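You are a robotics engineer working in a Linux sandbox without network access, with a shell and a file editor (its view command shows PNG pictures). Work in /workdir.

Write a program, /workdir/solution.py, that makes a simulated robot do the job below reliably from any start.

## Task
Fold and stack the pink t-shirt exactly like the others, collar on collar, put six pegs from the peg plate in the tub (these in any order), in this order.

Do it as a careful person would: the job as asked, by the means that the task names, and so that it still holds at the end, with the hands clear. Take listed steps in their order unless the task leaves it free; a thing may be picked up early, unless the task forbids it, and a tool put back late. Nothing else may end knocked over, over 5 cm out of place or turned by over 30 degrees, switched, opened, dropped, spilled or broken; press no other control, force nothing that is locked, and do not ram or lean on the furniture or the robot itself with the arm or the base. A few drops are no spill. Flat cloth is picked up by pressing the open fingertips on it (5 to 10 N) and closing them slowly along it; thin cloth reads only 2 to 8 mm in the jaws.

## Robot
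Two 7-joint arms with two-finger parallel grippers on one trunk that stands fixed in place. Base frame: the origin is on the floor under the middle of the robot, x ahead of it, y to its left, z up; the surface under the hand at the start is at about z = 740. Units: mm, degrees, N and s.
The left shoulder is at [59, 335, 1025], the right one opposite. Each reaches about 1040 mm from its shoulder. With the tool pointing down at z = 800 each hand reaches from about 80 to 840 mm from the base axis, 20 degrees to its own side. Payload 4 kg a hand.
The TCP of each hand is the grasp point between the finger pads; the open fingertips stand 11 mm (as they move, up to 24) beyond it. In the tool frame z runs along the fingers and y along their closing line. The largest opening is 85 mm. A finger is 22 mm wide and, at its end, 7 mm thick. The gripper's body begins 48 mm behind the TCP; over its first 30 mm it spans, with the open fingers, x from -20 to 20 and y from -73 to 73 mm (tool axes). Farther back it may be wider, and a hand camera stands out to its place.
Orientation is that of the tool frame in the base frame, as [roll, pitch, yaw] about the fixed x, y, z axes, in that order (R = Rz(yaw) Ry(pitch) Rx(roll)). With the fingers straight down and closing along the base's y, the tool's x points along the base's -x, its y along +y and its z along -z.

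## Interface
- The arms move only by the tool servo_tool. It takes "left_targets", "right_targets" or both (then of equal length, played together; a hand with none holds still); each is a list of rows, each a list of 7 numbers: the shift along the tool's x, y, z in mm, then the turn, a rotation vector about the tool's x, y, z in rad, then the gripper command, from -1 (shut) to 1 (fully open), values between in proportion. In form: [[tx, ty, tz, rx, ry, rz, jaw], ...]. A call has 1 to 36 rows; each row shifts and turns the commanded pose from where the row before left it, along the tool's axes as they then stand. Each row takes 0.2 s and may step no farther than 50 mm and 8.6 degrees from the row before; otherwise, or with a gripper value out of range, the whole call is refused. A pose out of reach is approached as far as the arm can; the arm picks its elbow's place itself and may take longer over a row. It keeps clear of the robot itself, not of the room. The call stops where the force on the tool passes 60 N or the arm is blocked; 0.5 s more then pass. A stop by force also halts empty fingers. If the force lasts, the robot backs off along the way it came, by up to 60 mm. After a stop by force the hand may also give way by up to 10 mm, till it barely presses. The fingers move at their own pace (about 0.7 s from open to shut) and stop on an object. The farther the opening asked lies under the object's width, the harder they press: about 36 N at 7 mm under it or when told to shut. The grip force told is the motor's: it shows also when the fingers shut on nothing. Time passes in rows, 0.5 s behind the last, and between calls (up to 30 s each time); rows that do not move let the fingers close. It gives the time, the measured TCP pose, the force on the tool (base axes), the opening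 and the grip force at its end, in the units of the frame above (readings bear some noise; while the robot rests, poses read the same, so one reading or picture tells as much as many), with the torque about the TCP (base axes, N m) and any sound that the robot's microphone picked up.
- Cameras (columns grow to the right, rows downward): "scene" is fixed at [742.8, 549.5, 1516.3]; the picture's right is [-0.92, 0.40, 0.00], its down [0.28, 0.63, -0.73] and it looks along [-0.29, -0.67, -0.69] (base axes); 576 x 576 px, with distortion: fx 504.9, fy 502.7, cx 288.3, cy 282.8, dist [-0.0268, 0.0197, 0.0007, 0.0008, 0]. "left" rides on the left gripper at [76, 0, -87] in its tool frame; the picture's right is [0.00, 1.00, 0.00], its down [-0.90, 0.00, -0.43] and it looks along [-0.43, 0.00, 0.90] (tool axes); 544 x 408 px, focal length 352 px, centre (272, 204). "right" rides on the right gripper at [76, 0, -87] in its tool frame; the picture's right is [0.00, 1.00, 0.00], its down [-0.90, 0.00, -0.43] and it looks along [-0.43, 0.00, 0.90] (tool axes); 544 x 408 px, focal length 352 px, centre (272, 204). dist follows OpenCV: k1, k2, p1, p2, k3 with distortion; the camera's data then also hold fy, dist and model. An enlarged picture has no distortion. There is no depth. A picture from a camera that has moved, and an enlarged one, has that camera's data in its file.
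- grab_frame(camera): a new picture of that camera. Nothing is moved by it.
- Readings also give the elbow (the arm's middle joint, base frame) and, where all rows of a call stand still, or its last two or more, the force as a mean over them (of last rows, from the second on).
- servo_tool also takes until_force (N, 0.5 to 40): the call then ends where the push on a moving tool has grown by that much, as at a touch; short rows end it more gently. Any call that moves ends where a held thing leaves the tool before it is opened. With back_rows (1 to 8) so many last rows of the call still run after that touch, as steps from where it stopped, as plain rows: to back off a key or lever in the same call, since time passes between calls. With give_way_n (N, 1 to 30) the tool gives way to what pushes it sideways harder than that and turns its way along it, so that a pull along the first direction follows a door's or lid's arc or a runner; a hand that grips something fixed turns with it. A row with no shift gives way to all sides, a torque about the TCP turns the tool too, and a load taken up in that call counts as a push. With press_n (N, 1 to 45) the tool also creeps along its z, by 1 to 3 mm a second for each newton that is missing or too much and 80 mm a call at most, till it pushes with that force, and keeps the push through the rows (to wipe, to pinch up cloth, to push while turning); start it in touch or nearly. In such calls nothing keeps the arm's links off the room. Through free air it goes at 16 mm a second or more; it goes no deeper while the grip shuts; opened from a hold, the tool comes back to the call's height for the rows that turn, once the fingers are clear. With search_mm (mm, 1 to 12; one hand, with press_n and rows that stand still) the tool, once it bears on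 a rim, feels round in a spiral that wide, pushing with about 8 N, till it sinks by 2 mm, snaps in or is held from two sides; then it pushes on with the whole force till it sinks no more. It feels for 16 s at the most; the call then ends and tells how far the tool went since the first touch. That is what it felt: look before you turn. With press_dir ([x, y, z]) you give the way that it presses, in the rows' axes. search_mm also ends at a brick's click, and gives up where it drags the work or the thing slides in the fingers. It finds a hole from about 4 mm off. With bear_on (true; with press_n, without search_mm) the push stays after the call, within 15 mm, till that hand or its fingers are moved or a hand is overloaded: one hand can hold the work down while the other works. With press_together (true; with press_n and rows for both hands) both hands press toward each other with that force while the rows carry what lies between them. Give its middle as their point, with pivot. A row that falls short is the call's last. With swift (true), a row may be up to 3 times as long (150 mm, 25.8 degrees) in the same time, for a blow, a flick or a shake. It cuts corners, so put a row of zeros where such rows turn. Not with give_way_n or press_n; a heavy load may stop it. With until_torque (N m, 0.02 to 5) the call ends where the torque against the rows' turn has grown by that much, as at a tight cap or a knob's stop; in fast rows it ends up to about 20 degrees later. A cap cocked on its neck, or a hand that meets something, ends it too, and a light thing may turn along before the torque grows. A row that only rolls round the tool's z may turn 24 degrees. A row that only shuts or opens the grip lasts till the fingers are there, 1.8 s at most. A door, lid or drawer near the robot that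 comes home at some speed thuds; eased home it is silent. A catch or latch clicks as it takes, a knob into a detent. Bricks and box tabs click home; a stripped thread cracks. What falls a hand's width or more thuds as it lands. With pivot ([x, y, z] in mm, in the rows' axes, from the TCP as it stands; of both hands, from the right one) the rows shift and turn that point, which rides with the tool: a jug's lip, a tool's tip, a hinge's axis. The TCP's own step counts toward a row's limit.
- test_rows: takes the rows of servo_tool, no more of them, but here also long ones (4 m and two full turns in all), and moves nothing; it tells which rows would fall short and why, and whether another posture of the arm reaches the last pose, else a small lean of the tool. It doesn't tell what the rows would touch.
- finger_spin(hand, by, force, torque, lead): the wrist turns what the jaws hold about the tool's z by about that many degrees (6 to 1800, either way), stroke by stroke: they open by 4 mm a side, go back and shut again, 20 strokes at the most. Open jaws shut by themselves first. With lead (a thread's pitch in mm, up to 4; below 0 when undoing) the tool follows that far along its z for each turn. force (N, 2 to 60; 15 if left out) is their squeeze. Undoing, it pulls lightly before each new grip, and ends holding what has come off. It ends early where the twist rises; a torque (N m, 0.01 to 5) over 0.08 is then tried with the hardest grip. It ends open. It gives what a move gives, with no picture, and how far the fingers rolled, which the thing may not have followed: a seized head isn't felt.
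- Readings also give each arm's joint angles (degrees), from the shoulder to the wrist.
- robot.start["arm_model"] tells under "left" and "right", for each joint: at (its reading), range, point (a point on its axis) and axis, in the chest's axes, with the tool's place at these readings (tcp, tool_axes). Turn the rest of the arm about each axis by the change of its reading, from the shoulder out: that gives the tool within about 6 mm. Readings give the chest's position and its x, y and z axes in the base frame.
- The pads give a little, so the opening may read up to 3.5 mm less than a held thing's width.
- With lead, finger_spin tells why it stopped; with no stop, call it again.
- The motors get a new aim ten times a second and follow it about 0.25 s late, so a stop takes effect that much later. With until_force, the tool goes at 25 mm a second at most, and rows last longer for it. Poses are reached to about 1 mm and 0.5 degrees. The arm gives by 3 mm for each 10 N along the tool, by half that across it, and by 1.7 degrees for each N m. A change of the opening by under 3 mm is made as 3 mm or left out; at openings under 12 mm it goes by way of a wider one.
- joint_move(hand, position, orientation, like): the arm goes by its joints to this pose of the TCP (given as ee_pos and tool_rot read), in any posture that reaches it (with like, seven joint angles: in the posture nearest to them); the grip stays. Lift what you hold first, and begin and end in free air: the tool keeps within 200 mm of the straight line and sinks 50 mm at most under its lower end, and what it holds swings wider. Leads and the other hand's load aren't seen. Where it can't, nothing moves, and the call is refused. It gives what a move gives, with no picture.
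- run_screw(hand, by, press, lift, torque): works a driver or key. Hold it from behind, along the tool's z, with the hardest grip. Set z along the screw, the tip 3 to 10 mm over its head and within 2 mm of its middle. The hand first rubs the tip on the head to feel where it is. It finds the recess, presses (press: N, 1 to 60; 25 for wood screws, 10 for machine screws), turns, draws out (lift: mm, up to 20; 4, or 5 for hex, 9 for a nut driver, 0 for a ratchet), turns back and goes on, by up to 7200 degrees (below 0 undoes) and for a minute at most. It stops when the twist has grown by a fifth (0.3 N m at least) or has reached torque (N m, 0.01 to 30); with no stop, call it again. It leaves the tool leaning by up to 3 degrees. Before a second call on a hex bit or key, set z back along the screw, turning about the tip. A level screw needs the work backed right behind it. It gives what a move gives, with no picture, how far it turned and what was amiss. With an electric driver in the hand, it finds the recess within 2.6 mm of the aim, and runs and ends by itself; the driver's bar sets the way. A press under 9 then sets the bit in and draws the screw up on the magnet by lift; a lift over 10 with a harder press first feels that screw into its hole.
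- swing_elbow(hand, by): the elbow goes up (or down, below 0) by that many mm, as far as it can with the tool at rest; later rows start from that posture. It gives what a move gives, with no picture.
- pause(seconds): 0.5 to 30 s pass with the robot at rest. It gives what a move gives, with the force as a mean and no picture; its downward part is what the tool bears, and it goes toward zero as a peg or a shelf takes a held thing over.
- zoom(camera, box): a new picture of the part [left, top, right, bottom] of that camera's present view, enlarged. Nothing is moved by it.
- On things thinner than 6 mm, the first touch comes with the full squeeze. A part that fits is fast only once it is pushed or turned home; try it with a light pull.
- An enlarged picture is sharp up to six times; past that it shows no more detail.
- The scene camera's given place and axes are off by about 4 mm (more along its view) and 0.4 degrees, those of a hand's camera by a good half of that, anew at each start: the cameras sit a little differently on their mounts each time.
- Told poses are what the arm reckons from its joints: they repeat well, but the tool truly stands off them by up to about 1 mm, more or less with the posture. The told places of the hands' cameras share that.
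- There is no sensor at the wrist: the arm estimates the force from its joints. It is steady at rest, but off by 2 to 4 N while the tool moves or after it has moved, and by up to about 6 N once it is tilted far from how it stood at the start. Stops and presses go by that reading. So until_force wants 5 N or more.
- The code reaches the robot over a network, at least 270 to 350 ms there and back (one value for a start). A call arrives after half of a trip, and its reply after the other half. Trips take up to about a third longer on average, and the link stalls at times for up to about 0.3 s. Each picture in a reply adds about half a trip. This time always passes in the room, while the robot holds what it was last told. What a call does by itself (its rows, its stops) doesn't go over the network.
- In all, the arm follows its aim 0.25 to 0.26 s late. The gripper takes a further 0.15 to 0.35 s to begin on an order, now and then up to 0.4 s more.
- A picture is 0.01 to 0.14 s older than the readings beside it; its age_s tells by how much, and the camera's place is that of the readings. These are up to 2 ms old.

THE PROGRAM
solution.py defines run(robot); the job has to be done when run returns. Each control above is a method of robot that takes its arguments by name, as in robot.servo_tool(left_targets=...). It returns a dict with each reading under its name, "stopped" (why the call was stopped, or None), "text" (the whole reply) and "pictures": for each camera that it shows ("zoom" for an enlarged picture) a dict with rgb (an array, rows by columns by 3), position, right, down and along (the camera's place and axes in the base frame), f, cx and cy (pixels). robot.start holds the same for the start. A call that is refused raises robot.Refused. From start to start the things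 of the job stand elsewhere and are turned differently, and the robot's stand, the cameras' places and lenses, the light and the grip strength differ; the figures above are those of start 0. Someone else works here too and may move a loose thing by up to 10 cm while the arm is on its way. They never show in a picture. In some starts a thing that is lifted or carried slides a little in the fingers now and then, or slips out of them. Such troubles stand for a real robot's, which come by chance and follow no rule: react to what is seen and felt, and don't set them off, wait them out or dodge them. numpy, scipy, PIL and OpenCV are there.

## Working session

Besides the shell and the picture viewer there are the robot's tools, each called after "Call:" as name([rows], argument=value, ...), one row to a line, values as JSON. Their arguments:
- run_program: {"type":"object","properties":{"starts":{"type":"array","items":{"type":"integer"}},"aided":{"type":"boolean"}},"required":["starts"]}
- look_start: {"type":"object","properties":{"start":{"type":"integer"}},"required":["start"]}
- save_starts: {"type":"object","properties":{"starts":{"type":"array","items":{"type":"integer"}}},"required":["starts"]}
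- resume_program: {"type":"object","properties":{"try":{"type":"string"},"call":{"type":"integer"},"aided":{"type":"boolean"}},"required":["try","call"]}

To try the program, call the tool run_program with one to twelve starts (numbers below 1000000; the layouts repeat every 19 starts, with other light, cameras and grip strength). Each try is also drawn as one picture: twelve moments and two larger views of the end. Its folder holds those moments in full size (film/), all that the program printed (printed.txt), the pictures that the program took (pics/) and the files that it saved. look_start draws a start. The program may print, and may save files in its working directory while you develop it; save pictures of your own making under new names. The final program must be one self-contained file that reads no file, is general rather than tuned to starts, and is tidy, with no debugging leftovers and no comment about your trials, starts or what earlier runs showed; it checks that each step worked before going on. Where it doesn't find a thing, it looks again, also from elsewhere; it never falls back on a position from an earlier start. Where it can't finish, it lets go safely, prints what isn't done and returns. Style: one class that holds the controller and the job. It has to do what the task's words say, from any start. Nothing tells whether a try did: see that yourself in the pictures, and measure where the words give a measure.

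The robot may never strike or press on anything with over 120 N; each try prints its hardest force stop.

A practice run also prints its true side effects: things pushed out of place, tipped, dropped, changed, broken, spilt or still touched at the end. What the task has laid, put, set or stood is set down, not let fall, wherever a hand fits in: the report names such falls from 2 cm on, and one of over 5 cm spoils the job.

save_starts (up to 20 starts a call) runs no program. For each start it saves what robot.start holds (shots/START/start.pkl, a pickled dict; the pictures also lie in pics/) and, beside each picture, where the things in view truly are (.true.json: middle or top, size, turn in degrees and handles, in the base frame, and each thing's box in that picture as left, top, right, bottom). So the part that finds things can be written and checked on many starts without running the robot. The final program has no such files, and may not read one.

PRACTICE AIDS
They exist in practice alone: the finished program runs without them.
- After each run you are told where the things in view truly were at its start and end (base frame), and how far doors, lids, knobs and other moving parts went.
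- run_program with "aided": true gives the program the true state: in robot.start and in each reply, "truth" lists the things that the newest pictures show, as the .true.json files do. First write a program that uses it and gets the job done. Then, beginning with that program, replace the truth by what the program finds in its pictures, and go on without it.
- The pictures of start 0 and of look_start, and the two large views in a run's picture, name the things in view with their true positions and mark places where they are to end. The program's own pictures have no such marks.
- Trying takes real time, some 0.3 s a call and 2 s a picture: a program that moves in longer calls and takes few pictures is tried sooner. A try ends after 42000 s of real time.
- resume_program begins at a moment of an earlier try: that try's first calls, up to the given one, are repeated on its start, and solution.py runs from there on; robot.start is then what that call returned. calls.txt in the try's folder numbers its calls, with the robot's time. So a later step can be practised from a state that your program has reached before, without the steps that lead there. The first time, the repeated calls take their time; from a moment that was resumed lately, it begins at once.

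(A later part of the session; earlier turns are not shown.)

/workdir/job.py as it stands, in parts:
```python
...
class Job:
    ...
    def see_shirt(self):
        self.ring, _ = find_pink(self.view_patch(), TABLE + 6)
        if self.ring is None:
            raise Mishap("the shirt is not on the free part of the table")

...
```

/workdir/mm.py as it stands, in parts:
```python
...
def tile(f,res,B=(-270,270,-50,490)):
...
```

Call:
run_program(starts=[266,268,272,276,277,281,289,291,293,296,297,302])

```text
start 266: the program ran to its end; ended at 531 s after 212 calls; force stops 0; side effects: none; picture: runs/025_start266/film.png
truly, at the start (base frame, mm): pink t-shirt middle [868.0, -22.0, 772.0], its own corners (two of the hem, then the upper outer ends) [[947.0, -19.0, 741.0], [875.0, -26.0, 741.0], [820.0, 77.0, 741.0], [922.0, -100.0, 741.0]], the middle of its top edge [784.0, 2.0, 745.0], 20% lying open; peg middle [449.0, 68.0, 752.0], turned -159.0 degrees; tub top [640.0, 22.0, 744.0], turned -6.0 degrees; peg middle [443.0, 107.0, 752.0], turned 18.0 degrees; peg middle [497.0, -36.0, 752.0], turned 21.0 degrees; peg middle [476.0, -3.0, 752.0], turned -161.0 degrees; peg middle [470.0, 36.0, 752.0], turned 25.0 degrees; peg middle [422.0, 139.0, 752.0], turned -156.0 degrees; grooved post middle [600.0, 315.0, 829.0], turned -90.0 degrees; grooved post middle [600.0, 365.0, 829.0], turned -90.0 degrees; corner knob middle [520.0, 310.0, 752.0], turned -90.0 degrees; grooved post middle [600.0, 415.0, 829.0], turned -90.0 degrees; peg plate middle [460.0, 52.0, 745.0], turned -159.0 degrees; corner knob middle [520.0, 365.0, 752.0], turned -90.0 degrees; top frame middle [400.0, 320.0, 745.0], turned -90.0 degrees; tub middle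 [640.0, 22.0, 778.0], turned -6.0 degrees
truly, at the end (base frame, mm): pink t-shirt middle [488.0, -751.0, 802.0], its own corners (two of the hem, then the upper outer ends) [[528.0, -682.0, 787.0], [540.0, -736.0, 793.0], [497.0, -701.0, 807.0], [557.0, -759.0, 801.0]], the middle of its top edge [607.0, -707.0, 776.0], 28% lying open; peg middle [635.0, 9.0, 752.0], turned -63.0 degrees; tub top [639.0, 14.0, 744.0], turned -9.0 degrees; peg middle [652.0, 23.0, 753.0], turned 119.0 degrees; peg middle [639.0, 0.0, 768.0], turned 7.0 degrees; peg middle [633.0, 18.0, 769.0], turned -178.0 degrees; peg middle [627.0, 6.0, 784.0], turned -60.0 degrees; peg middle [647.0, 19.0, 786.0], turned 114.0 degrees; peg plate middle [460.0, 52.0, 745.0], turned -159.0 degrees

start 268: the program ran to its end; ended at 507 s after 205 calls; force stops 0; side effects: none; picture: runs/025_start268/film.png
truly, at the start (base frame, mm): pink t-shirt middle [784.0, 12.0, 772.0], its own corners (two of the hem, then the upper outer ends) [[863.0, 19.0, 741.0], [791.0, 9.0, 741.0], [732.0, 109.0, 741.0], [842.0, -63.0, 741.0]], the middle of its top edge [700.0, 32.0, 745.0], 21% lying open; peg middle [317.0, -100.0, 752.0], turned -17.0 degrees; tub top [597.0, 16.0, 744.0], turned 7.0 degrees; peg middle [348.0, 10.0, 752.0], turned 164.0 degrees; peg middle [374.0, 81.0, 752.0], turned 160.0 degrees; peg middle [323.0, -62.0, 752.0], turned 157.0 degrees; peg middle [343.0, -29.0, 752.0], turned -20.0 degrees; peg middle [368.0, 43.0, 752.0], turned -22.0 degrees; grooved post middle [550.0, 315.0, 829.0], turned -90.0 degrees; grooved post middle [550.0, 365.0, 829.0], turned -90.0 degrees; corner knob middle [470.0, 310.0, 752.0], turned -90.0 degrees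; tub middle [597.0, 16.0, 778.0], turned 7.0 degrees; peg plate middle [346.0, -10.0, 745.0], turned -20.0 degrees; top frame middle [350.0, 320.0, 745.0], turned -90.0 degrees; grooved post middle [550.0, 415.0, 829.0], turned -90.0 degrees; corner knob middle [470.0, 365.0, 752.0], turned -90.0 degrees
truly, at the end (base frame, mm): pink t-shirt middle [429.0, -645.0, 803.0], its own corners (two of the hem, then the upper outer ends) [[497.0, -625.0, 796.0], [451.0, -695.0, 787.0], [489.0, -614.0, 815.0], [447.0, -711.0, 796.0]], the middle of its top edge [543.0, -699.0, 778.0], 27% lying open; peg middle [583.0, 3.0, 752.0], turned -67.0 degrees; peg middle [607.0, 17.0, 753.0], turned 116.0 degrees; peg middle [591.0, -7.0, 768.0], turned -5.0 degrees; peg middle [588.0, 11.0, 769.0], turned 172.0 degrees; peg middle [575.0, 2.0, 784.0], turned -75.0 degrees; peg middle [600.0, 17.0, 785.0], turned 115.0 degrees; folded blue t-shirt middle [431.0, -646.0, 775.0], turned -113.0 degrees; peg plate middle [348.0, -4.0, 745.0], turned -19.0 degrees; folded yellow t-shirt middle [441.0, -642.0, 754.0], turned -116.0 degrees; clothes tray middle [438.0, -644.0, 746.0], turned -114.0 degrees

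start 272: the program ran to its end; ended at 773 s after 318 calls; force stops 0; side effects: clothes tray was pushed out of place; picture: runs/025_start272/film.png
truly, at the start (base frame, mm): pink t-shirt middle [934.0, -156.0, 772.0], its own corners (two of the hem, then the upper outer ends) [[1012.0, -140.0, 741.0], [941.0, -158.0, 741.0], [872.0, -64.0, 741.0], [999.0, -224.0, 741.0]], the middle of its top edge [848.0, -145.0, 745.0], 21% lying open; peg middle [468.0, -137.0, 752.0], turned -1.0 degrees; tub top [741.0, -193.0, 744.0], turned -13.0 degrees; peg middle [461.0, -213.0, 752.0], turned -5.0 degrees; peg middle [456.0, -174.0, 752.0], turned 173.0 degrees; peg middle [475.0, -62.0, 752.0], turned -8.0 degrees; peg middle [470.0, -23.0, 752.0], turned 178.0 degrees; peg middle [463.0, -99.0, 752.0], turned 175.0 degrees; grooved post middle [700.0, 165.0, 829.0], turned -90.0 degrees; grooved post middle [700.0, 215.0, 829.0], turned -90.0 degrees; top frame middle [500.0, 170.0, 745.0], turned -90.0 degrees; corner knob middle [620.0, 160.0, 752.0], turned -90.0 degrees; corner knob middle [620.0, 215.0, 752.0], turned -90.0 degrees; grooved post middle [700.0, 265.0, 829.0], turned -90.0 degrees; corner knob middle [620.0, 270.0, 752.0], turned -90.0 degrees; peg plate middle [465.0, -118.0, 745.0], turned 175.0 degrees
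truly, at the end (base frame, mm): pink t-shirt middle [448.0, -541.0, 797.0], its own corners (two of the hem, then the upper outer ends) [[415.0, -561.0, 790.0], [401.0, -506.0, 792.0], [398.0, -596.0, 789.0], [376.0, -535.0, 791.0]], the middle of its top edge [350.0, -572.0, 718.0], 27% lying open; peg middle [741.0, -204.0, 752.0], turned -24.0 degrees; tub top [740.0, -195.0, 744.0], turned -14.0 degrees; peg middle [748.0, -179.0, 752.0], turned 166.0 degrees; peg middle [750.0, -199.0, 768.0], turned 45.0 degrees; peg middle [733.0, -187.0, 768.0], turned -130.0 degrees; peg middle [738.0, -208.0, 784.0], turned -24.0 degrees; peg middle [742.0, -185.0, 784.0], turned 154.0 degrees; peg plate middle [465.0, -118.0, 745.0], turned 175.0 degrees; grooved post middle [700.0, 265.0, 829.0], turned -90.0 degrees
Not done: folding and stacking the pink shirt (the tray would not move)

start 276: the program ran to its end; ended at 503 s after 202 calls; force stops 0; side effects: none; picture: runs/025_start276/film.png
truly, at the start (base frame, mm): pink t-shirt middle [749.0, 424.0, 772.0], its own corners (two of the hem, then the upper outer ends) [[828.0, 428.0, 741.0], [755.0, 420.0, 741.0], [700.0, 523.0, 741.0], [803.0, 346.0, 741.0]], the middle of its top edge [665.0, 448.0, 745.0], 21% lying open; peg middle [369.0, 451.0, 752.0], turned -33.0 degrees; tub top [552.0, 426.0, 744.0], turned 1.0 degrees; peg middle [292.0, 320.0, 752.0], turned -30.0 degrees; peg middle [331.0, 385.0, 752.0], turned -26.0 degrees; peg middle [305.0, 357.0, 752.0], turned 148.0 degrees; peg middle [382.0, 488.0, 752.0], turned 153.0 degrees; peg middle [343.0, 422.0, 752.0], turned 150.0 degrees; grooved post middle [500.0, 765.0, 829.0], turned -90.0 degrees; grooved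 post middle [500.0, 815.0, 829.0], turned -90.0 degrees; corner knob middle [420.0, 760.0, 752.0], turned -90.0 degrees; tub middle [552.0, 426.0, 778.0], turned 1.0 degrees; grooved post middle [500.0, 865.0, 829.0], turned -90.0 degrees; corner knob middle [420.0, 815.0, 752.0], turned -90.0 degrees; folded blue t-shirt middle [364.0, -213.0, 775.0], turned -89.0 degrees; top frame middle [300.0, 770.0, 745.0], turned -90.0 degrees
truly, at the end (base frame, mm): pink t-shirt middle [358.0, -213.0, 802.0], its own corners (two of the hem, then the upper outer ends) [[430.0, -181.0, 788.0], [429.0, -228.0, 792.0], [396.0, -156.0, 812.0], [386.0, -270.0, 807.0]], the middle of its top edge [479.0, -205.0, 787.0], 26% lying open; peg middle [557.0, 416.0, 752.0], turned -23.0 degrees; tub top [558.0, 421.0, 744.0], turned 2.0 degrees; peg middle [566.0, 436.0, 753.0], turned 157.0 degrees; peg middle [570.0, 409.0, 768.0], turned 43.0 degrees; peg middle [559.0, 423.0, 769.0], turned -137.0 degrees; peg middle [557.0, 405.0, 784.0], turned -22.0 degrees; peg middle [563.0, 426.0, 785.0], turned 153.0 degrees; folded blue t-shirt middle [363.0, -211.0, 775.0], turned -89.0 degrees; folded yellow t-shirt middle [373.0, -207.0, 754.0], turned -91.0 degrees; peg plate middle [337.0, 404.0, 745.0], turned 150.0 degrees; clothes tray middle [368.0, -206.0, 746.0], turned -90.0 degrees

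start 277: the program ran to its end; ended at 725 s after 292 calls; force stops 0; side effects: none; picture: runs/025_start277/film.png
truly, at the start (base frame, mm): pink t-shirt middle [843.0, -287.0, 772.0], its own corners (two of the hem, then the upper outer ends) [[919.0, -264.0, 741.0], [851.0, -289.0, 741.0], [772.0, -202.0, 741.0], [914.0, -349.0, 741.0]], the middle of its top edge [756.0, -284.0, 745.0], 20% lying open; peg middle [405.0, -319.0, 752.0], turned 13.0 degrees; peg middle [391.0, -244.0, 752.0], turned 10.0 degrees; peg middle [362.0, -134.0, 752.0], turned -170.0 degrees; peg middle [376.0, -208.0, 752.0], turned -166.0 degrees; peg middle [390.0, -283.0, 752.0], turned -173.0 degrees; peg middle [377.0, -169.0, 752.0], turned 8.0 degrees; top frame middle [400.0, 70.0, 745.0], turned -90.0 degrees; grooved post middle [600.0, 65.0, 829.0], turned -90.0 degrees; corner knob middle [520.0, 60.0, 752.0], turned -90.0 degrees; grooved post middle [600.0, 115.0, 829.0], turned -90.0 degrees; corner knob middle [520.0, 115.0, 752.0], turned -90.0 degrees; peg plate middle [383.0, -226.0, 745.0], turned 10.0 degrees; corner knob middle [520.0, 170.0, 752.0], turned -90.0 degrees; tub middle [635.0, -279.0, 778.0], turned -5.0 degrees; leaflet middle [869.0, -640.0, 873.0], turned -90.0 degrees
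truly, at the end (base frame, mm): tub top [637.0, -284.0, 744.0], turned -3.0 degrees; peg middle [644.0, -268.0, 753.0], turned 152.0 degrees; peg middle [646.0, -294.0, 768.0], turned 34.0 degrees; peg middle [633.0, -282.0, 769.0], turned -146.0 degrees; peg middle [632.0, -298.0, 784.0], turned -25.0 degrees; peg middle [639.0, -272.0, 786.0], turned 149.0 degrees; grooved post middle [600.0, 165.0, 829.0], turned -90.0 degrees; grooved post middle [600.0, 115.0, 829.0], turned -90.0 degrees; peg plate middle [383.0, -226.0, 745.0], turned 10.0 degrees; corner knob middle [520.0, 170.0, 752.0], turned -90.0 degrees; grooved post middle [600.0, 65.0, 829.0], turned -90.0 degrees; corner knob middle [520.0, 115.0, 752.0], turned -90.0 degrees

start 281: the program ran to its end; ended at 525 s after 208 calls; force stops 0; side effects: none; picture: runs/025_start281/film.png
truly, at the start (base frame, mm): pink t-shirt middle [903.0, 109.0, 772.0], its own corners (two of the hem, then the upper outer ends) [[981.0, 100.0, 741.0], [909.0, 104.0, 741.0], [870.0, 214.0, 741.0], [944.0, 24.0, 741.0]], the middle of its top edge [823.0, 144.0, 745.0], 21% lying open; peg middle [420.0, 173.0, 752.0], turned 41.0 degrees; peg middle [524.0, 62.0, 752.0], turned 46.0 degrees; peg middle [472.0, 117.0, 752.0], turned 43.0 degrees; peg middle [388.0, 195.0, 752.0], turned -137.0 degrees; peg middle [492.0, 84.0, 752.0], turned -140.0 degrees; peg middle [440.0, 139.0, 752.0], turned -133.0 degrees; grooved post middle [650.0, 415.0, 829.0], turned -90.0 degrees; top frame middle [450.0, 420.0, 745.0], turned -90.0 degrees; grooved post middle [650.0, 465.0, 829.0], turned -90.0 degrees; corner knob middle [570.0, 410.0, 752.0], turned -90.0 degrees; corner knob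 middle [570.0, 465.0, 752.0], turned -90.0 degrees; peg plate middle [456.0, 128.0, 745.0], turned 43.0 degrees; grooved post middle [650.0, 515.0, 829.0], turned -90.0 degrees; corner knob middle [570.0, 520.0, 752.0], turned -90.0 degrees; tub middle [690.0, 129.0, 778.0], turned -9.0 degrees
truly, at the end (base frame, mm): pink t-shirt middle [514.0, -580.0, 799.0], its own corners (two of the hem, then the upper outer ends) [[572.0, -531.0, 794.0], [573.0, -631.0, 800.0], [568.0, -539.0, 806.0], [556.0, -630.0, 805.0]], the middle of its top edge [632.0, -560.0, 759.0], 29% lying open; peg middle [684.0, 122.0, 752.0], turned -51.0 degrees; tub top [689.0, 131.0, 744.0], turned -9.0 degrees; peg middle [704.0, 144.0, 753.0], turned 134.0 degrees; peg middle [694.0, 114.0, 768.0], turned 18.0 degrees; peg middle [690.0, 133.0, 769.0], turned -167.0 degrees; peg middle [683.0, 120.0, 784.0], turned -53.0 degrees; peg middle [697.0, 138.0, 785.0], turned 128.0 degrees; peg plate middle [456.0, 128.0, 745.0], turned 43.0 degrees; folded blue t-shirt middle [506.0, -584.0, 775.0], turned -87.0 degrees

start 289: the program ran to its end; ended at 514 s after 206 calls; force stops 0; side effects: none; picture: runs/025_start289/film.png
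truly, at the start (base frame, mm): pink t-shirt middle [737.0, 227.0, 772.0], its own corners (two of the hem, then the upper outer ends) [[816.0, 216.0, 741.0], [743.0, 222.0, 741.0], [708.0, 333.0, 741.0], [776.0, 140.0, 741.0]], the middle of its top edge [659.0, 265.0, 745.0], 21% lying open; peg middle [352.0, 322.0, 752.0], turned 167.0 degrees; tub top [537.0, 312.0, 744.0], turned -1.0 degrees; peg middle [335.0, 248.0, 752.0], turned 171.0 degrees; peg middle [318.0, 174.0, 752.0], turned 164.0 degrees; peg middle [334.0, 209.0, 752.0], turned -13.0 degrees; peg middle [351.0, 283.0, 752.0], turned -15.0 degrees; peg middle [317.0, 135.0, 752.0], turned -10.0 degrees; grooved post middle [500.0, 565.0, 829.0], turned -90.0 degrees; grooved post middle [500.0, 615.0, 829.0], turned -90.0 degrees; corner knob middle [420.0, 560.0, 752.0], turned -90.0 degrees; grooved post middle [500.0, 665.0, 829.0], turned -90.0 degrees; top frame middle [300.0, 570.0, 745.0], turned -90.0 degrees; corner knob middle [420.0, 615.0, 752.0], turned -90.0 degrees; corner knob middle [420.0, 670.0, 752.0], turned -90.0 degrees; peg plate middle [335.0, 228.0, 745.0], turned -13.0 degrees
truly, at the end (base frame, mm): pink t-shirt middle [371.0, -433.0, 802.0], its own corners (two of the hem, then the upper outer ends) [[413.0, -403.0, 790.0], [431.0, -450.0, 794.0], [405.0, -372.0, 818.0], [442.0, -474.0, 787.0]], the middle of its top edge [487.0, -404.0, 764.0], 27% lying open; peg middle [535.0, 299.0, 752.0], turned -35.0 degrees; tub top [536.0, 307.0, 744.0], turned 1.0 degrees; peg middle [545.0, 316.0, 753.0], turned 153.0 degrees; peg middle [543.0, 294.0, 768.0], turned 32.0 degrees; peg middle [528.0, 305.0, 770.0], turned -149.0 degrees; peg middle [530.0, 291.0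, 785.0], turned -29.0 degrees; peg middle [540.0, 312.0, 787.0], turned 140.0 degrees; peg plate middle [335.0, 228.0, 745.0], turned -13.0 degrees; folded blue t-shirt middle [364.0, -435.0, 775.0], turned -83.0 degrees; folded yellow t-shirt middle [376.0, -425.0, 754.0], turned -85.0 degrees; clothes tray middle [369.0, -429.0, 746.0], turned -84.0 degrees

start 291: the program ran to its end; ended at 659 s after 267 calls; force stops 0; side effects: none; picture: runs/025_start291/film.png
truly, at the start (base frame, mm): pink t-shirt middle [934.0, -155.0, 772.0], its own corners (two of the hem, then the upper outer ends) [[1012.0, -140.0, 741.0], [941.0, -158.0, 741.0], [872.0, -64.0, 741.0], [999.0, -224.0, 741.0]], the middle of its top edge [848.0, -144.0, 745.0], 21% lying open; peg middle [468.0, -137.0, 752.0], turned -1.0 degrees; tub top [741.0, -193.0, 744.0], turned -13.0 degrees; peg middle [461.0, -213.0, 752.0], turned -5.0 degrees; peg middle [456.0, -174.0, 752.0], turned 173.0 degrees; peg middle [475.0, -61.0, 752.0], turned -8.0 degrees; peg middle [470.0, -23.0, 752.0], turned 178.0 degrees; peg middle [463.0, -98.0, 752.0], turned 175.0 degrees; top frame middle [500.0, 170.0, 745.0], turned -90.0 degrees; grooved post middle [700.0, 165.0, 829.0], turned -90.0 degrees; corner knob middle [620.0, 160.0, 752.0], turned -90.0 degrees; grooved post middle [700.0, 215.0, 829.0], turned -90.0 degrees; corner knob middle [620.0, 215.0, 752.0], turned -90.0 degrees; grooved post middle [700.0, 265.0, 829.0], turned -90.0 degrees; peg plate middle [465.0, -118.0, 745.0], turned 175.0 degrees; corner knob middle [620.0, 270.0, 752.0], turned -90.0 degrees
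truly, at the end (base frame, mm): pink t-shirt middle [581.0, -808.0, 801.0], its own corners (two of the hem, then the upper outer ends) [[666.0, -764.0, 787.0], [607.0, -871.0, 796.0], [660.0, -807.0, 803.0], [614.0, -852.0, 803.0]], the middle of its top edge [711.0, -811.0, 779.0], 29% lying open; peg middle [745.0, -207.0, 752.0], turned -22.0 degrees; peg middle [751.0, -186.0, 752.0], turned 157.0 degrees; peg middle [755.0, -203.0, 768.0], turned 45.0 degrees; peg middle [738.0, -191.0, 768.0], turned -127.0 degrees; peg middle [743.0, -208.0, 784.0], turned -26.0 degrees; peg middle [748.0, -187.0, 784.0], turned 155.0 degrees; peg plate middle [465.0, -118.0, 745.0], turned 175.0 degrees; grooved post middle [700.0, 265.0, 829.0], turned -90.0 degrees

start 293: the program ran to its end; ended at 523 s after 210 calls; force stops 0; side effects: none; picture: runs/025_start293/film.png
truly, at the start (base frame, mm): pink t-shirt middle [839.0, 165.0, 772.0], its own corners (two of the hem, then the upper outer ends) [[915.0, 188.0, 741.0], [847.0, 163.0, 741.0], [768.0, 250.0, 741.0], [911.0, 103.0, 741.0]], the middle of its top edge [752.0, 168.0, 745.0], 20% lying open; peg middle [440.0, 227.0, 752.0], turned 164.0 degrees; tub top [643.0, 143.0, 744.0], turned 10.0 degrees; peg middle [414.0, 155.0, 752.0], turned 157.0 degrees; peg middle [409.0, 117.0, 752.0], turned -17.0 degrees; peg middle [460.0, 260.0, 752.0], turned -22.0 degrees; peg middle [465.0, 298.0, 752.0], turned 160.0 degrees; peg middle [434.0, 188.0, 752.0], turned -20.0 degrees; grooved post middle [600.0, 465.0, 829.0], turned -90.0 degrees; grooved post middle [600.0, 515.0, 829.0], turned -90.0 degrees; grooved post middle [600.0, 565.0, 829.0], turned -90.0 degrees;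 corner knob middle [520.0, 460.0, 752.0], turned -90.0 degrees; corner knob middle [520.0, 515.0, 752.0], turned -90.0 degrees; top frame middle [400.0, 470.0, 745.0], turned -90.0 degrees; peg plate middle [437.0, 208.0, 745.0], turned -20.0 degrees; corner knob middle [520.0, 570.0, 752.0], turned -90.0 degrees
truly, at the end (base frame, mm): pink t-shirt middle [450.0, -535.0, 802.0], its own corners (two of the hem, then the upper outer ends) [[518.0, -481.0, 791.0], [505.0, -574.0, 796.0], [517.0, -507.0, 808.0], [493.0, -561.0, 811.0]], the middle of its top edge [572.0, -512.0, 783.0], 29% lying open; peg middle [633.0, 133.0, 752.0], turned -50.0 degrees; tub top [636.0, 140.0, 744.0], turned 11.0 degrees; peg middle [649.0, 153.0, 753.0], turned 137.0 degrees; peg middle [639.0, 125.0, 768.0], turned 6.0 degrees; peg middle [634.0, 141.0, 769.0], turned -174.0 degrees; peg middle [628.0, 131.0, 784.0], turned -53.0 degrees; peg middle [644.0, 150.0, 785.0], turned 123.0 degrees; peg plate middle [437.0, 208.0, 745.0], turned -20.0 degrees

start 296: the program ran to its end; ended at 674 s after 269 calls; force stops 0; side effects: none; picture: runs/025_start296/film.png
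truly, at the start (base frame, mm): pink t-shirt middle [843.0, -286.0, 772.0], its own corners (two of the hem, then the upper outer ends) [[919.0, -264.0, 741.0], [851.0, -288.0, 741.0], [772.0, -202.0, 741.0], [915.0, -349.0, 741.0]], the middle of its top edge [757.0, -284.0, 745.0], 20% lying open; peg middle [405.0, -319.0, 752.0], turned 13.0 degrees; peg middle [391.0, -244.0, 752.0], turned 10.0 degrees; peg middle [362.0, -133.0, 752.0], turned -170.0 degrees; peg middle [376.0, -208.0, 752.0], turned -166.0 degrees; peg middle [390.0, -283.0, 752.0], turned -173.0 degrees; peg middle [377.0, -169.0, 752.0], turned 8.0 degrees; top frame middle [400.0, 70.0, 745.0], turned -90.0 degrees; grooved post middle [600.0, 65.0, 829.0], turned -90.0 degrees; corner knob middle [520.0, 60.0, 752.0], turned -90.0 degrees; grooved post middle [600.0, 115.0, 829.0], turned -90.0 degrees; corner knob middle [520.0, 115.0, 752.0], turned -90.0 degrees; peg plate middle [384.0, -226.0, 745.0], turned 10.0 degrees; grooved post middle [600.0, 165.0, 829.0], turned -90.0 degrees; corner knob middle [520.0, 170.0, 752.0], turned -90.0 degrees; tub middle [636.0, -279.0, 778.0], turned -5.0 degrees
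truly, at the end (base frame, mm): pink t-shirt middle [470.0, -899.0, 802.0], its own corners (two of the hem, then the upper outer ends) [[508.0, -822.0, 787.0], [533.0, -923.0, 795.0], [486.0, -829.0, 812.0], [530.0, -881.0, 795.0]], the middle of its top edge [580.0, -846.0, 770.0], 28% lying open; peg middle [630.0, -270.0, 768.0], turned -149.0 degrees; peg middle [638.0, -297.0, 784.0], turned -25.0 degrees; peg middle [644.0, -274.0, 784.0], turned 146.0 degrees; grooved post middle [600.0, 165.0, 829.0], turned -90.0 degrees; grooved post middle [600.0, 115.0, 829.0], turned -90.0 degrees; peg plate middle [384.0, -226.0, 745.0], turned 10.0 degrees; corner knob middle [520.0, 170.0, 752.0], turned -90.0 degrees; grooved post middle [600.0, 65.0, 829.0], turned -90.0 degrees; corner knob middle [520.0, 115.0, 752.0], turned -90.0 degrees

start 297: the program ran to its end; ended at 532 s after 206 calls; force stops 0; side effects: none; picture: runs/025_start297/film.png
truly, at the start (base frame, mm): pink t-shirt middle [801.0, 7.0, 772.0], its own corners (two of the hem, then the upper outer ends) [[880.0, 4.0, 741.0], [807.0, 3.0, 741.0], [762.0, 111.0, 741.0], [848.0, -75.0, 741.0]], the middle of its top edge [720.0, 39.0, 745.0], 21% lying open; peg middle [438.0, -24.0, 752.0], turned -169.0 degrees; tub top [593.0, -9.0, 744.0], turned 0.0 degrees; peg middle [421.0, 89.0, 752.0], turned 10.0 degrees; peg middle [404.0, 125.0, 752.0], turned -164.0 degrees; peg middle [438.0, 15.0, 752.0], turned 17.0 degrees; peg middle [455.0, -59.0, 752.0], turned 13.0 degrees; peg middle [421.0, 51.0, 752.0], turned -167.0 degrees; grooved post middle [550.0, 315.0, 829.0], turned -90.0 degrees; grooved post middle [550.0, 365.0, 829.0], turned -90.0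 degrees; grooved post middle [550.0, 415.0, 829.0], turned -90.0 degrees; corner knob middle [470.0, 310.0, 752.0], turned -90.0 degrees; corner knob middle [470.0, 365.0, 752.0], turned -90.0 degrees; top frame middle [350.0, 320.0, 745.0], turned -90.0 degrees; corner knob middle [470.0, 420.0, 752.0], turned -90.0 degrees; tub middle [593.0, -9.0, 778.0], turned 0.0 degrees
truly, at the end (base frame, mm): pink t-shirt middle [437.0, -652.0, 802.0], its own corners (two of the hem, then the upper outer ends) [[510.0, -636.0, 791.0], [474.0, -757.0, 794.0], [495.0, -650.0, 816.0], [468.0, -708.0, 809.0]], the middle of its top edge [558.0, -686.0, 780.0], 28% lying open; peg middle [595.0, -21.0, 752.0], turned -5.0 degrees; tub top [595.0, -13.0, 744.0], turned -3.0 degrees; peg middle [595.0, -1.0, 752.0], turned 174.0 degrees; peg middle [606.0, -14.0, 768.0], turned 66.0 degrees; peg middle [584.0, -7.0, 768.0], turned -110.0 degrees; peg middle [596.0, -25.0, 784.0], turned -4.0 degrees; peg middle [594.0, -3.0, 784.0], turned 173.0 degrees; grooved post middle [550.0, 415.0, 829.0], turned -90.0 degrees; grooved post middle [550.0, 365.0, 829.0], turned -90.0 degrees; grooved post middle [550.0, 315.0, 829.0], turned -90.0 degrees; peg plate middle [430.0, 33.0, 745.0], turned -167.0 degrees; corner knob middle [470.0, 420.0, 752.0], turned -90.0 degrees; corner knob middle [470.0, 365.0, 752.0], turned -90.0 degrees

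start 302: the program ran to its end; ended at 512 s after 204 calls; force stops 0; side effects: none; picture: runs/025_start302/film.png
truly, at the start (base frame, mm): pink t-shirt middle [892.0, 7.0, 772.0], its own corners (two of the hem, then the upper outer ends) [[967.0, 33.0, 741.0], [899.0, 5.0, 741.0], [816.0, 87.0, 741.0], [966.0, -52.0, 741.0]], the middle of its top edge [805.0, 5.0, 745.0], 21% lying open; peg middle [496.0, -32.0, 752.0], turned 130.0 degrees; tub top [703.0, 63.0, 744.0], turned -1.0 degrees; peg middle [470.0, -61.0, 752.0], turned -54.0 degrees; peg middle [408.0, -105.0, 752.0], turned -51.0 degrees; peg middle [558.0, 12.0, 752.0], turned 126.0 degrees; peg middle [531.0, -16.0, 752.0], turned -56.0 degrees; peg middle [434.0, -77.0, 752.0], turned 123.0 degrees; grooved post middle [650.0, 315.0, 829.0], turned -90.0 degrees; corner knob middle [570.0, 310.0, 752.0], turned -90.0 degrees; grooved post middle [650.0, 365.0, 829.0], turned -90.0 degrees; top frame middle [450.0, 320.0, 745.0], turned -90.0 degrees; corner knob middle [570.0, 365.0, 752.0], turned -90.0 degrees; grooved post middle [650.0, 415.0, 829.0], turned -90.0 degrees; peg plate middle [483.0, -47.0, 745.0], turned -54.0 degrees; tub middle [703.0, 63.0, 778.0], turned -1.0 degrees
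truly, at the end (base frame, mm): pink t-shirt middle [529.0, -718.0, 802.0], its own corners (two of the hem, then the upper outer ends) [[575.0, -620.0, 791.0], [594.0, -731.0, 790.0], [519.0, -673.0, 811.0], [587.0, -747.0, 808.0]], the middle of its top edge [654.0, -688.0, 787.0], 28% lying open; peg middle [696.0, 54.0, 752.0], turned -58.0 degrees; tub top [702.0, 62.0, 744.0], turned -4.0 degrees; peg middle [709.0, 67.0, 752.0], turned 123.0 degrees; peg middle [705.0, 52.0, 768.0], turned 12.0 degrees; peg middle [698.0, 74.0, 768.0], turned -168.0 degrees; peg middle [694.0, 54.0, 784.0], turned -58.0 degrees; peg middle [710.0, 68.0, 784.0], turned 118.0 degrees; peg plate middle [483.0, -47.0, 745.0], turned -54.0 degrees; folded blue t-shirt middle [553.0, -708.0, 775.0], turned -65.0 degrees; folded yellow t-shirt middle [560.0, -702.0, 754.0], turned -67.0 degrees
```

```bash
cd /workdir && ROWS=1 N=300 PER=4 python3 tmp/fin.py 025
```

```text
266 [[2 -5] [-0.29 18]] fill 0.86
268 [[-8 -5] [-10 14]] fill 0.88
272
276 [[-0.79 -12] [-6 10]] fill 0.88
277 [[-4 -14] [2 16]] fill 0.90
281 [[6 -19] [3 17]] fill 0.89
289 [[4 -17] [-7 19]] fill 0.89
291 [[7 -5] [4 19]] fill 0.85
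293 [[12 -3] [-10 11]] fill 0.90
296 [[4 -11] [4 14]] fill 0.88
297 [[6 -6] [0.98 13]] fill 0.88
302 [[6 12] [-4 0.54]] fill 0.85
```

View /workdir/tmp/v.png

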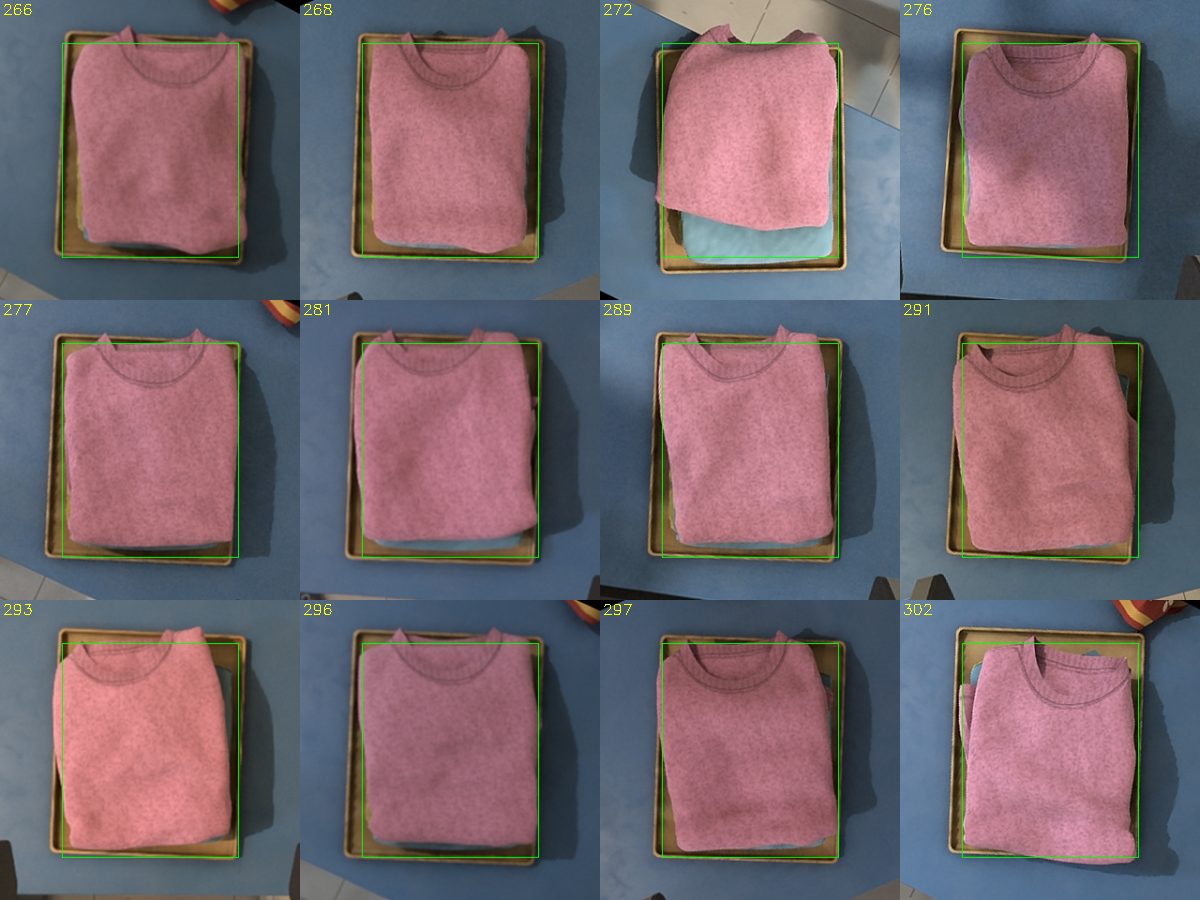

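```bash
cd /workdir && grep -n -E "^> |RELEASE|Mishap|Miss|REFUSED|reach|blocked" runs/025_start272/log.txt | cut -c1-220 | sed -n 1,110p
```

```text
33:> touch {l[-101 -8 -41] r[-11 0.00 -0.00]} 51
39:> spread 400 [-0.90 -0.30 0.10] [0.30 1.10 -0.30]
45:> touch {l[-27 48 -25] r[-137 12 11]} 90
51:> spread 274 [2 -6 -0.60] [-0.70 4 -0.50]
57:> fit [-58 38 4] 12 15 4
58:> touch {l[-3 24 -1.34] r[26 7 4]} 25
64:> spread 400 [-0.20 1.40 0.10] [-2 1.00 0.10]
70:> touch {l[-37 38 -29] r[-127 10 13]} 50
76:> spread 276 [-0.70 -3 -1.30] [-2 5 0.70]
82:> fit [-59 54 7] 14 15 2
83:> touch {l[-3 16 -0.95] r[32 7 4]} 22
89:> spread 400 [-1.20 2 -1.20] [1.30 0.20 0.20]
95:> touch {l[-37 38 -29] r[-127 10 13]} 50
101:> spread 276 [0.70 -4 -2] [-0.30 4 1.30]
107:> fit [-49 23 5] 16 15 4
108:> touch {l[-13 29 -7] r[28 7 4]} 28
114:> spread 400 [0.70 0.30 -0.50] [0.10 1.30 -2]
120:> touch {l[-37 34 -25] r[-127 5 6]} 44
126:> spread 284 [-0.20 -1.00 -1.10] [-0.20 3 -0.30]
132:> fit [-38 19 3] 16 11 7
133:> touch {r[30 0.00 0.00]} 4
137:> hem tip [128 403] -60 held 95 392
143:> track [-0.58 -2 -0.63]
144:> edges [160 194 173 123 89]
145:> touch {r[5 0.00 0.00]} 0.25
149:> sleeve tip [200 96] held 169 102 line 88
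156:> track [0.98 -0.21 -0.24]
157:> edges [111 99 85 82 81]
158:> touch {r[-33 0.00 -0.00]} 8
162:> hem tip [-158 420] 57 held -133 397
169:> track [-1.22 -2 -0.47]
170:> edges [162 185 155 113 87]
171:> touch {r[15 8 2]} 8
175:> sleeve tip [-194 98] held -162 99 line 85
181:> track [0.59 -0.26 -0.06]
182:> edges [80 81 82 83 83]
183:> touch {l[-80 5 -30] r[-80 0.00 -0.00]} 21
187:> half left 65 407 90 0
188:> half right -41 415 82 0
198:> packet [668 -441 195] [189 227] in frame [-92 8] [110 236]
199:> tray plans [398 410 435]
200:> tray [586 -812 -16] [468 -708 -16] grip right [-78 -90 24 12] 68
212:> tray [466 -714 -14] [468 -708 -170] grip right [-78 90 -12 -4] 37
224:> tray [464 -714 -170] [432 -552 -170] grip right [-78 90 0 -12] 3
238:> packet [668 -441 195] [189 227] in frame [-91 7] [110 236]
239:> touch {l[-75 11 -41] r[-75 0.00 -0.00]} 28
243:> transfer [[58 93] [-66 97]] turn -3
246:> laid {l[-78 -10 -60] r[-78 -34 -7]}
251:> tray moved [8 -3 0.99]
252:> tray [435 -556 -169] [468 -708 -170] grip right [-78 90 0 -12] 3
259:RELEASE Traceback (most recent call last):
267:    raise Miss("the fingers caught nothing")
268:<run_path>.Miss: the fingers caught nothing
274:> tray moved [8 7 6]
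275:> tray [443 -549 -163] [468 -708 -170] grip right [-78 90 0 -12] 2
282:RELEASE Traceback (most recent call last):
290:    raise Miss("the fingers caught nothing")
291:<run_path>.Miss: the fingers caught nothing
297:> tray moved [13 5 1.49]
298:> tray [456 -543 -162] [468 -708 -170] grip right [-78 90 0 -12] 2
305:RELEASE Traceback (most recent call last):
313:    raise Miss("the fingers caught nothing")
314:<run_path>.Miss: the fingers caught nothing
320:> tray moved [9 9 5]
321:> tray [465 -534 -157] [468 -708 -170] grip right [-78 90 0 -12] 2
328:RELEASE Traceback (most recent call last):
336:    raise Miss("the fingers caught nothing")
337:<run_path>.Miss: the fingers caught nothing
343:> tray moved [17 11 3]
344:RELEASE Traceback (most recent call last):
355:    raise Mishap("the tray would not move")
356:<run_path>.Mishap: the tray would not move
365:> pegs 6 right
368:> peg [457 -213 -5] 2
375:> tub [738 -192] layer 0
381:> peg [452 -174 -7] 2
388:> tub [736 -197] layer 0
394:> peg [464 -138 -1.12] 0.80
401:> tub [738 -194] layer 1
407:> peg [459 -99 -5] 1.46
414:> tub [739 -195] layer 1
420:> peg [471 -61 -8] 2
427:> tub [738 -195] layer 2
433:> peg [466 -23 -2] 5
440:> tub [738 -195] layer 2
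447:> pegs 0 right
```

```bash
cd /workdir && for s in 266 268 276 277 281 289 291 293 296 297 302; do echo $s $(grep -c RELEASE runs/025_start$s/log.txt) $(grep -c "^> fit" runs/025_start$s/log.txt) $(grep "^> packet" runs/025_start$s/log.txt | tail -1 | cut -d']' -f2-) $(grep "^> fit" runs/025_start$s/log.txt | tail -1| cut -c6-) pinches $(grep -c "^> touch" runs/025_start$s/log.txt) tray $(grep -c "^> tray \[" runs/025_start$s/log.txt); done
```

```text
266 0 1 [192 228] in frame [-105 -3] [91 225] [-14 -0.27 -0.20] 5 4 4 pinches 8 tray 2
268 0 1 [174 226] in frame [-90 -5] [89 223] [-18 4 -4] 6 6 2 pinches 8 tray 2
276 0 1 [180 217] in frame [-92 4] [88 221] [-8 18 0.97] 4 3 4 pinches 8 tray 2
277 0 3 [185 223] in frame [-100 0.03] [88 226] [-13 7 0.68] 7 3 1.27 pinches 12 tray 6
281 0 1 [201 232] in frame [-97 2] [105 235] [-14 3 -1.31] 4 4 2 pinches 8 tray 2
289 0 1 [174 239] in frame [-81 3] [93 242] [-15 -11 -1.36] 4 4 2 pinches 8 tray 2
291 0 2 [182 239] in frame [-100 -4] [84 234] [-20 -2 1.14] 15 14 2 pinches 10 tray 6
293 0 1 [187 232] in frame [-104 6] [89 240] [-6 0.80 -1.09] 8 3 3 pinches 8 tray 2
296 0 2 [188 230] in frame [-103 -0.94] [87 229] [7 -15 -2] 6 3 2 pinches 10 tray 6
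297 0 1 [188 226] in frame [-96 4] [92 231] [-11 30 1.35] 8 6 7 pinches 8 tray 2
302 0 1 [194 218] in frame [-92 0.18] [103 218] [-7 28 3] 8 9 9 pinches 8 tray 2
```

```bash
cd /workdir && ls runs/025_start272/*.pkl | xargs -n1 basename | tr '\n' ' '; python3 - <<'EOF'
import sys,glob; sys.path.insert(0,'/workdir')
from mm import *
rows=[]
for s,n in((272,9),(291,5),(277,7),(296,5)):
    fs=sorted(glob.glob(f'runs/025_start{s}/p*see_shirt.pkl')+glob.glob(f'runs/025_start{s}/p*_flatten*.pkl'))
    ims=[tile(f,3.0,(-320,320,-90,510)) for f in fs[:7]]
    while len(ims)<7: ims.append(ims[0]*0)
    cv2.putText(ims[0],str(s),(2,12),0,.4,(0,255,255),1)
    rows.append(np.hstack(ims))
cv2.imwrite('tmp/v.png',np.vstack(rows))
EOF
sed -n 238,275p runs/025_start272/log.txt | cut -c1-230
```

```text
p00_survey.pkl p01_survey.pkl p02_survey.pkl p03_survey.pkl p04_survey.pkl p05_survey.pkl p06_survey.pkl p07_draw_out_heap.pkl p08_see_shirt.pkl p09_see_shirt.pkl p10_see_shirt.pkl p11_see_shirt.pkl p12_see_shirt.pkl p13_see_shirt.pkl p14_see_shirt.pkl p15_see_shirt.pkl p16_see_shirt.pkl p17_fold_hem_corner.pkl p18_fold_sleeve.pkl p19_fold_hem_corner.pkl p20_fold_sleeve.pkl p21_stack.pkl p22_stack.pkl p23_stack.pkl p24_stack.pkl p25_stack.pkl p26_stack.pkl p27_stack.pkl p28_stack.pkl p29_stack.pkl p30_stack.pkl p31_stack.pkl p32_do_pegs.pkl p33_do_pegs.pkl p34_do_pegs.pkl p35_do_pegs.pkl p36_do_pegs.pkl p37_do_pegs.pkl p38_do_pegs.pkl p39_do_pegs.pkl p40_do_pegs.pkl p41_do_pegs.pkl p42_do_pegs.pkl p43_do_pegs.pkl p44_do_pegs.pkl p45_do_pegs.pkl p46_do_pegs.pkl p47_dev.pkl > packet [668 -441 195] [189 227] in frame [-91 7] [110 236]
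> touch {l[-75 11 -41] r[-75 0.00 -0.00]} 28
193 4415 t527.2 se stack.transfer.pinch_nea.pinch |l 559 -395 846 F -1 1 -1 o46.1 J 42 -30 12 25 |r 593 -530 847 F 0 -1 -2 o46.4 J -21 0 0 -54 
194 4437 t530.6 se stack.transfer.pinch_nea.pinch |l 558 -395 783 F 0 0 0 o46.1 J 41 -30 13 26 |r 593 -530 784 F 1 0 1 o46.4 J -20 1 -1 -54 
195 4658 t539.1 se stack.transfer.pinch_nea.pinch |l 563 -394 772 F 1 3 8 o8.3 J 41 -30 13 27 |r 594 -532 776 F -5 -3 23 o6.7 J -21 0 0 -54 
> transfer [[58 93] [-66 97]] turn -3
196 4763 t545.1 se stack.transfer       |l 249 -507 1055 F -1 0 -2 o8.0 J 72 -19 20 -6 |r 276 -645 1055 F -1 -1 1 o6.4 J -49 8 -2 -21 
197 4865 t549.3 se stack.transfer       |l 495 -452 820 F 0 0 -2 o7.7 J 36 -58 1 53 |r 530 -592 821 F -2 0 2 o6.4 J -16 10 10 -57 
> laid {l[-78 -10 -60] r[-78 -34 -7]}
198 4906 t551.3 se stack.transfer.let_go |l 514 -442 892 F 1 0 -1 o23.7 J 33 -60 -1 53 |r 552 -594 892 F -1 0 -1 o24.3 J -17 10 9 -55 
199 4914 t553.1 se stack.see_stack.alone |l 515 -442 918 F 0 1 -2 o23.7 J 33 -59 -1 51 |r 551 -594 921 F 1 1 -1 o24.3 J -17 9 9 -55 
200 4922 t558.6 se stack.see_stack.alone |l 432 258 1153 F -1 1 0 o85.1 J -7 -19 3 -13 |r 368 -548 1114 F 1 0 2 o85.1 J -55 -4 -21 57 
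201 PIC p27_stack 
> tray moved [8 -3 0.99]
> tray [435 -556 -169] [468 -708 -170] grip right [-78 90 0 -12] 3
202 4926 t560.4 se stack.move_tray.slide_tra.alone |l 432 258 1153 F -1 1 0 o85.1 J -7 -19 3 -13 |r 368 -548 1114 F 1 0 2 o85.1 J -55 -4 -21 57 
203 4931 t563.8 se stack.move_tray.slide_tra.alone |l 432 258 1153 F 0 0 0 o85.1 J -7 -19 3 -13 |r 312 -657 929 F 0 0 0 o25.9 J -56 6 -18 -6 
204 4941 t565.6 se stack.move_tray.slide_tra |r 312 -658 789 F 0 -1 0 o25.9 J -61 0 -26 5 
205 4967 t567.2 se stack.move_tray.slide_tra |r 312 -658 772 F 0 -1 5 o25.9 J -62 -1 -28 7 
206 4993 t568.8 se stack.move_tray.slide_tra |r 314 -657 768 F -1 1 -1 o0.0 J -62 -1 -28 7 
207 5030 t571.3 se stack.move_tray.slide_tra.confirm_g.let_go |r 314 -657 832 F -1 -3 1 o40.0 J -58 3 -24 2 
RELEASE Traceback (most recent call last):
  File "solution.py", line 941, in move_tray
    self.slide_tray(leg[np.argmin(misses):])
    ~~~~~~~~~~~~~~~^^^^^^^^^^^^^^^^^^^^^^^^^
  File "solution.py", line 960, in slide_tray
    self.confirm_grip([hand])
    ~~~~~~~~~~~~~~~~~^^^^^^^^
  File "solution.py", line 647, in confirm_grip
    raise Miss("the fingers caught nothing")
<run_path>.Miss: the fingers caught nothing

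208 5040 t573.7 se stack.move_tray.release.let_go |l 432 258 1218 F 0 1 0 o30.4 J -6 -19 3 -13 |r 314 -657 896 F 2 -1 1 o30.1 J -56 6 -20 -4 
209 5042 t574.7 se stack.move_tray.see_stack.alone |l 432 258 1218 F 0 1 0 o30.4 J -6 -19 3 -13 |r 314 -657 921 F 1 -2 -1 o30.1 J -55 7 -19 -5 
210 5047 t577.9 se stack.move_tray.see_stack.alone |l 433 258 1154 F -1 1 0 o84.8 J -6 -19 3 -13 |r 375 -550 1115 F -1 0 0 o85.1 J -54 -4 -21 57 
211 PIC p28_stack 
> tray moved [8 7 6]
> tray [443 -549 -163] [468 -708 -170] grip right [-78 90 0 -12] 2
```

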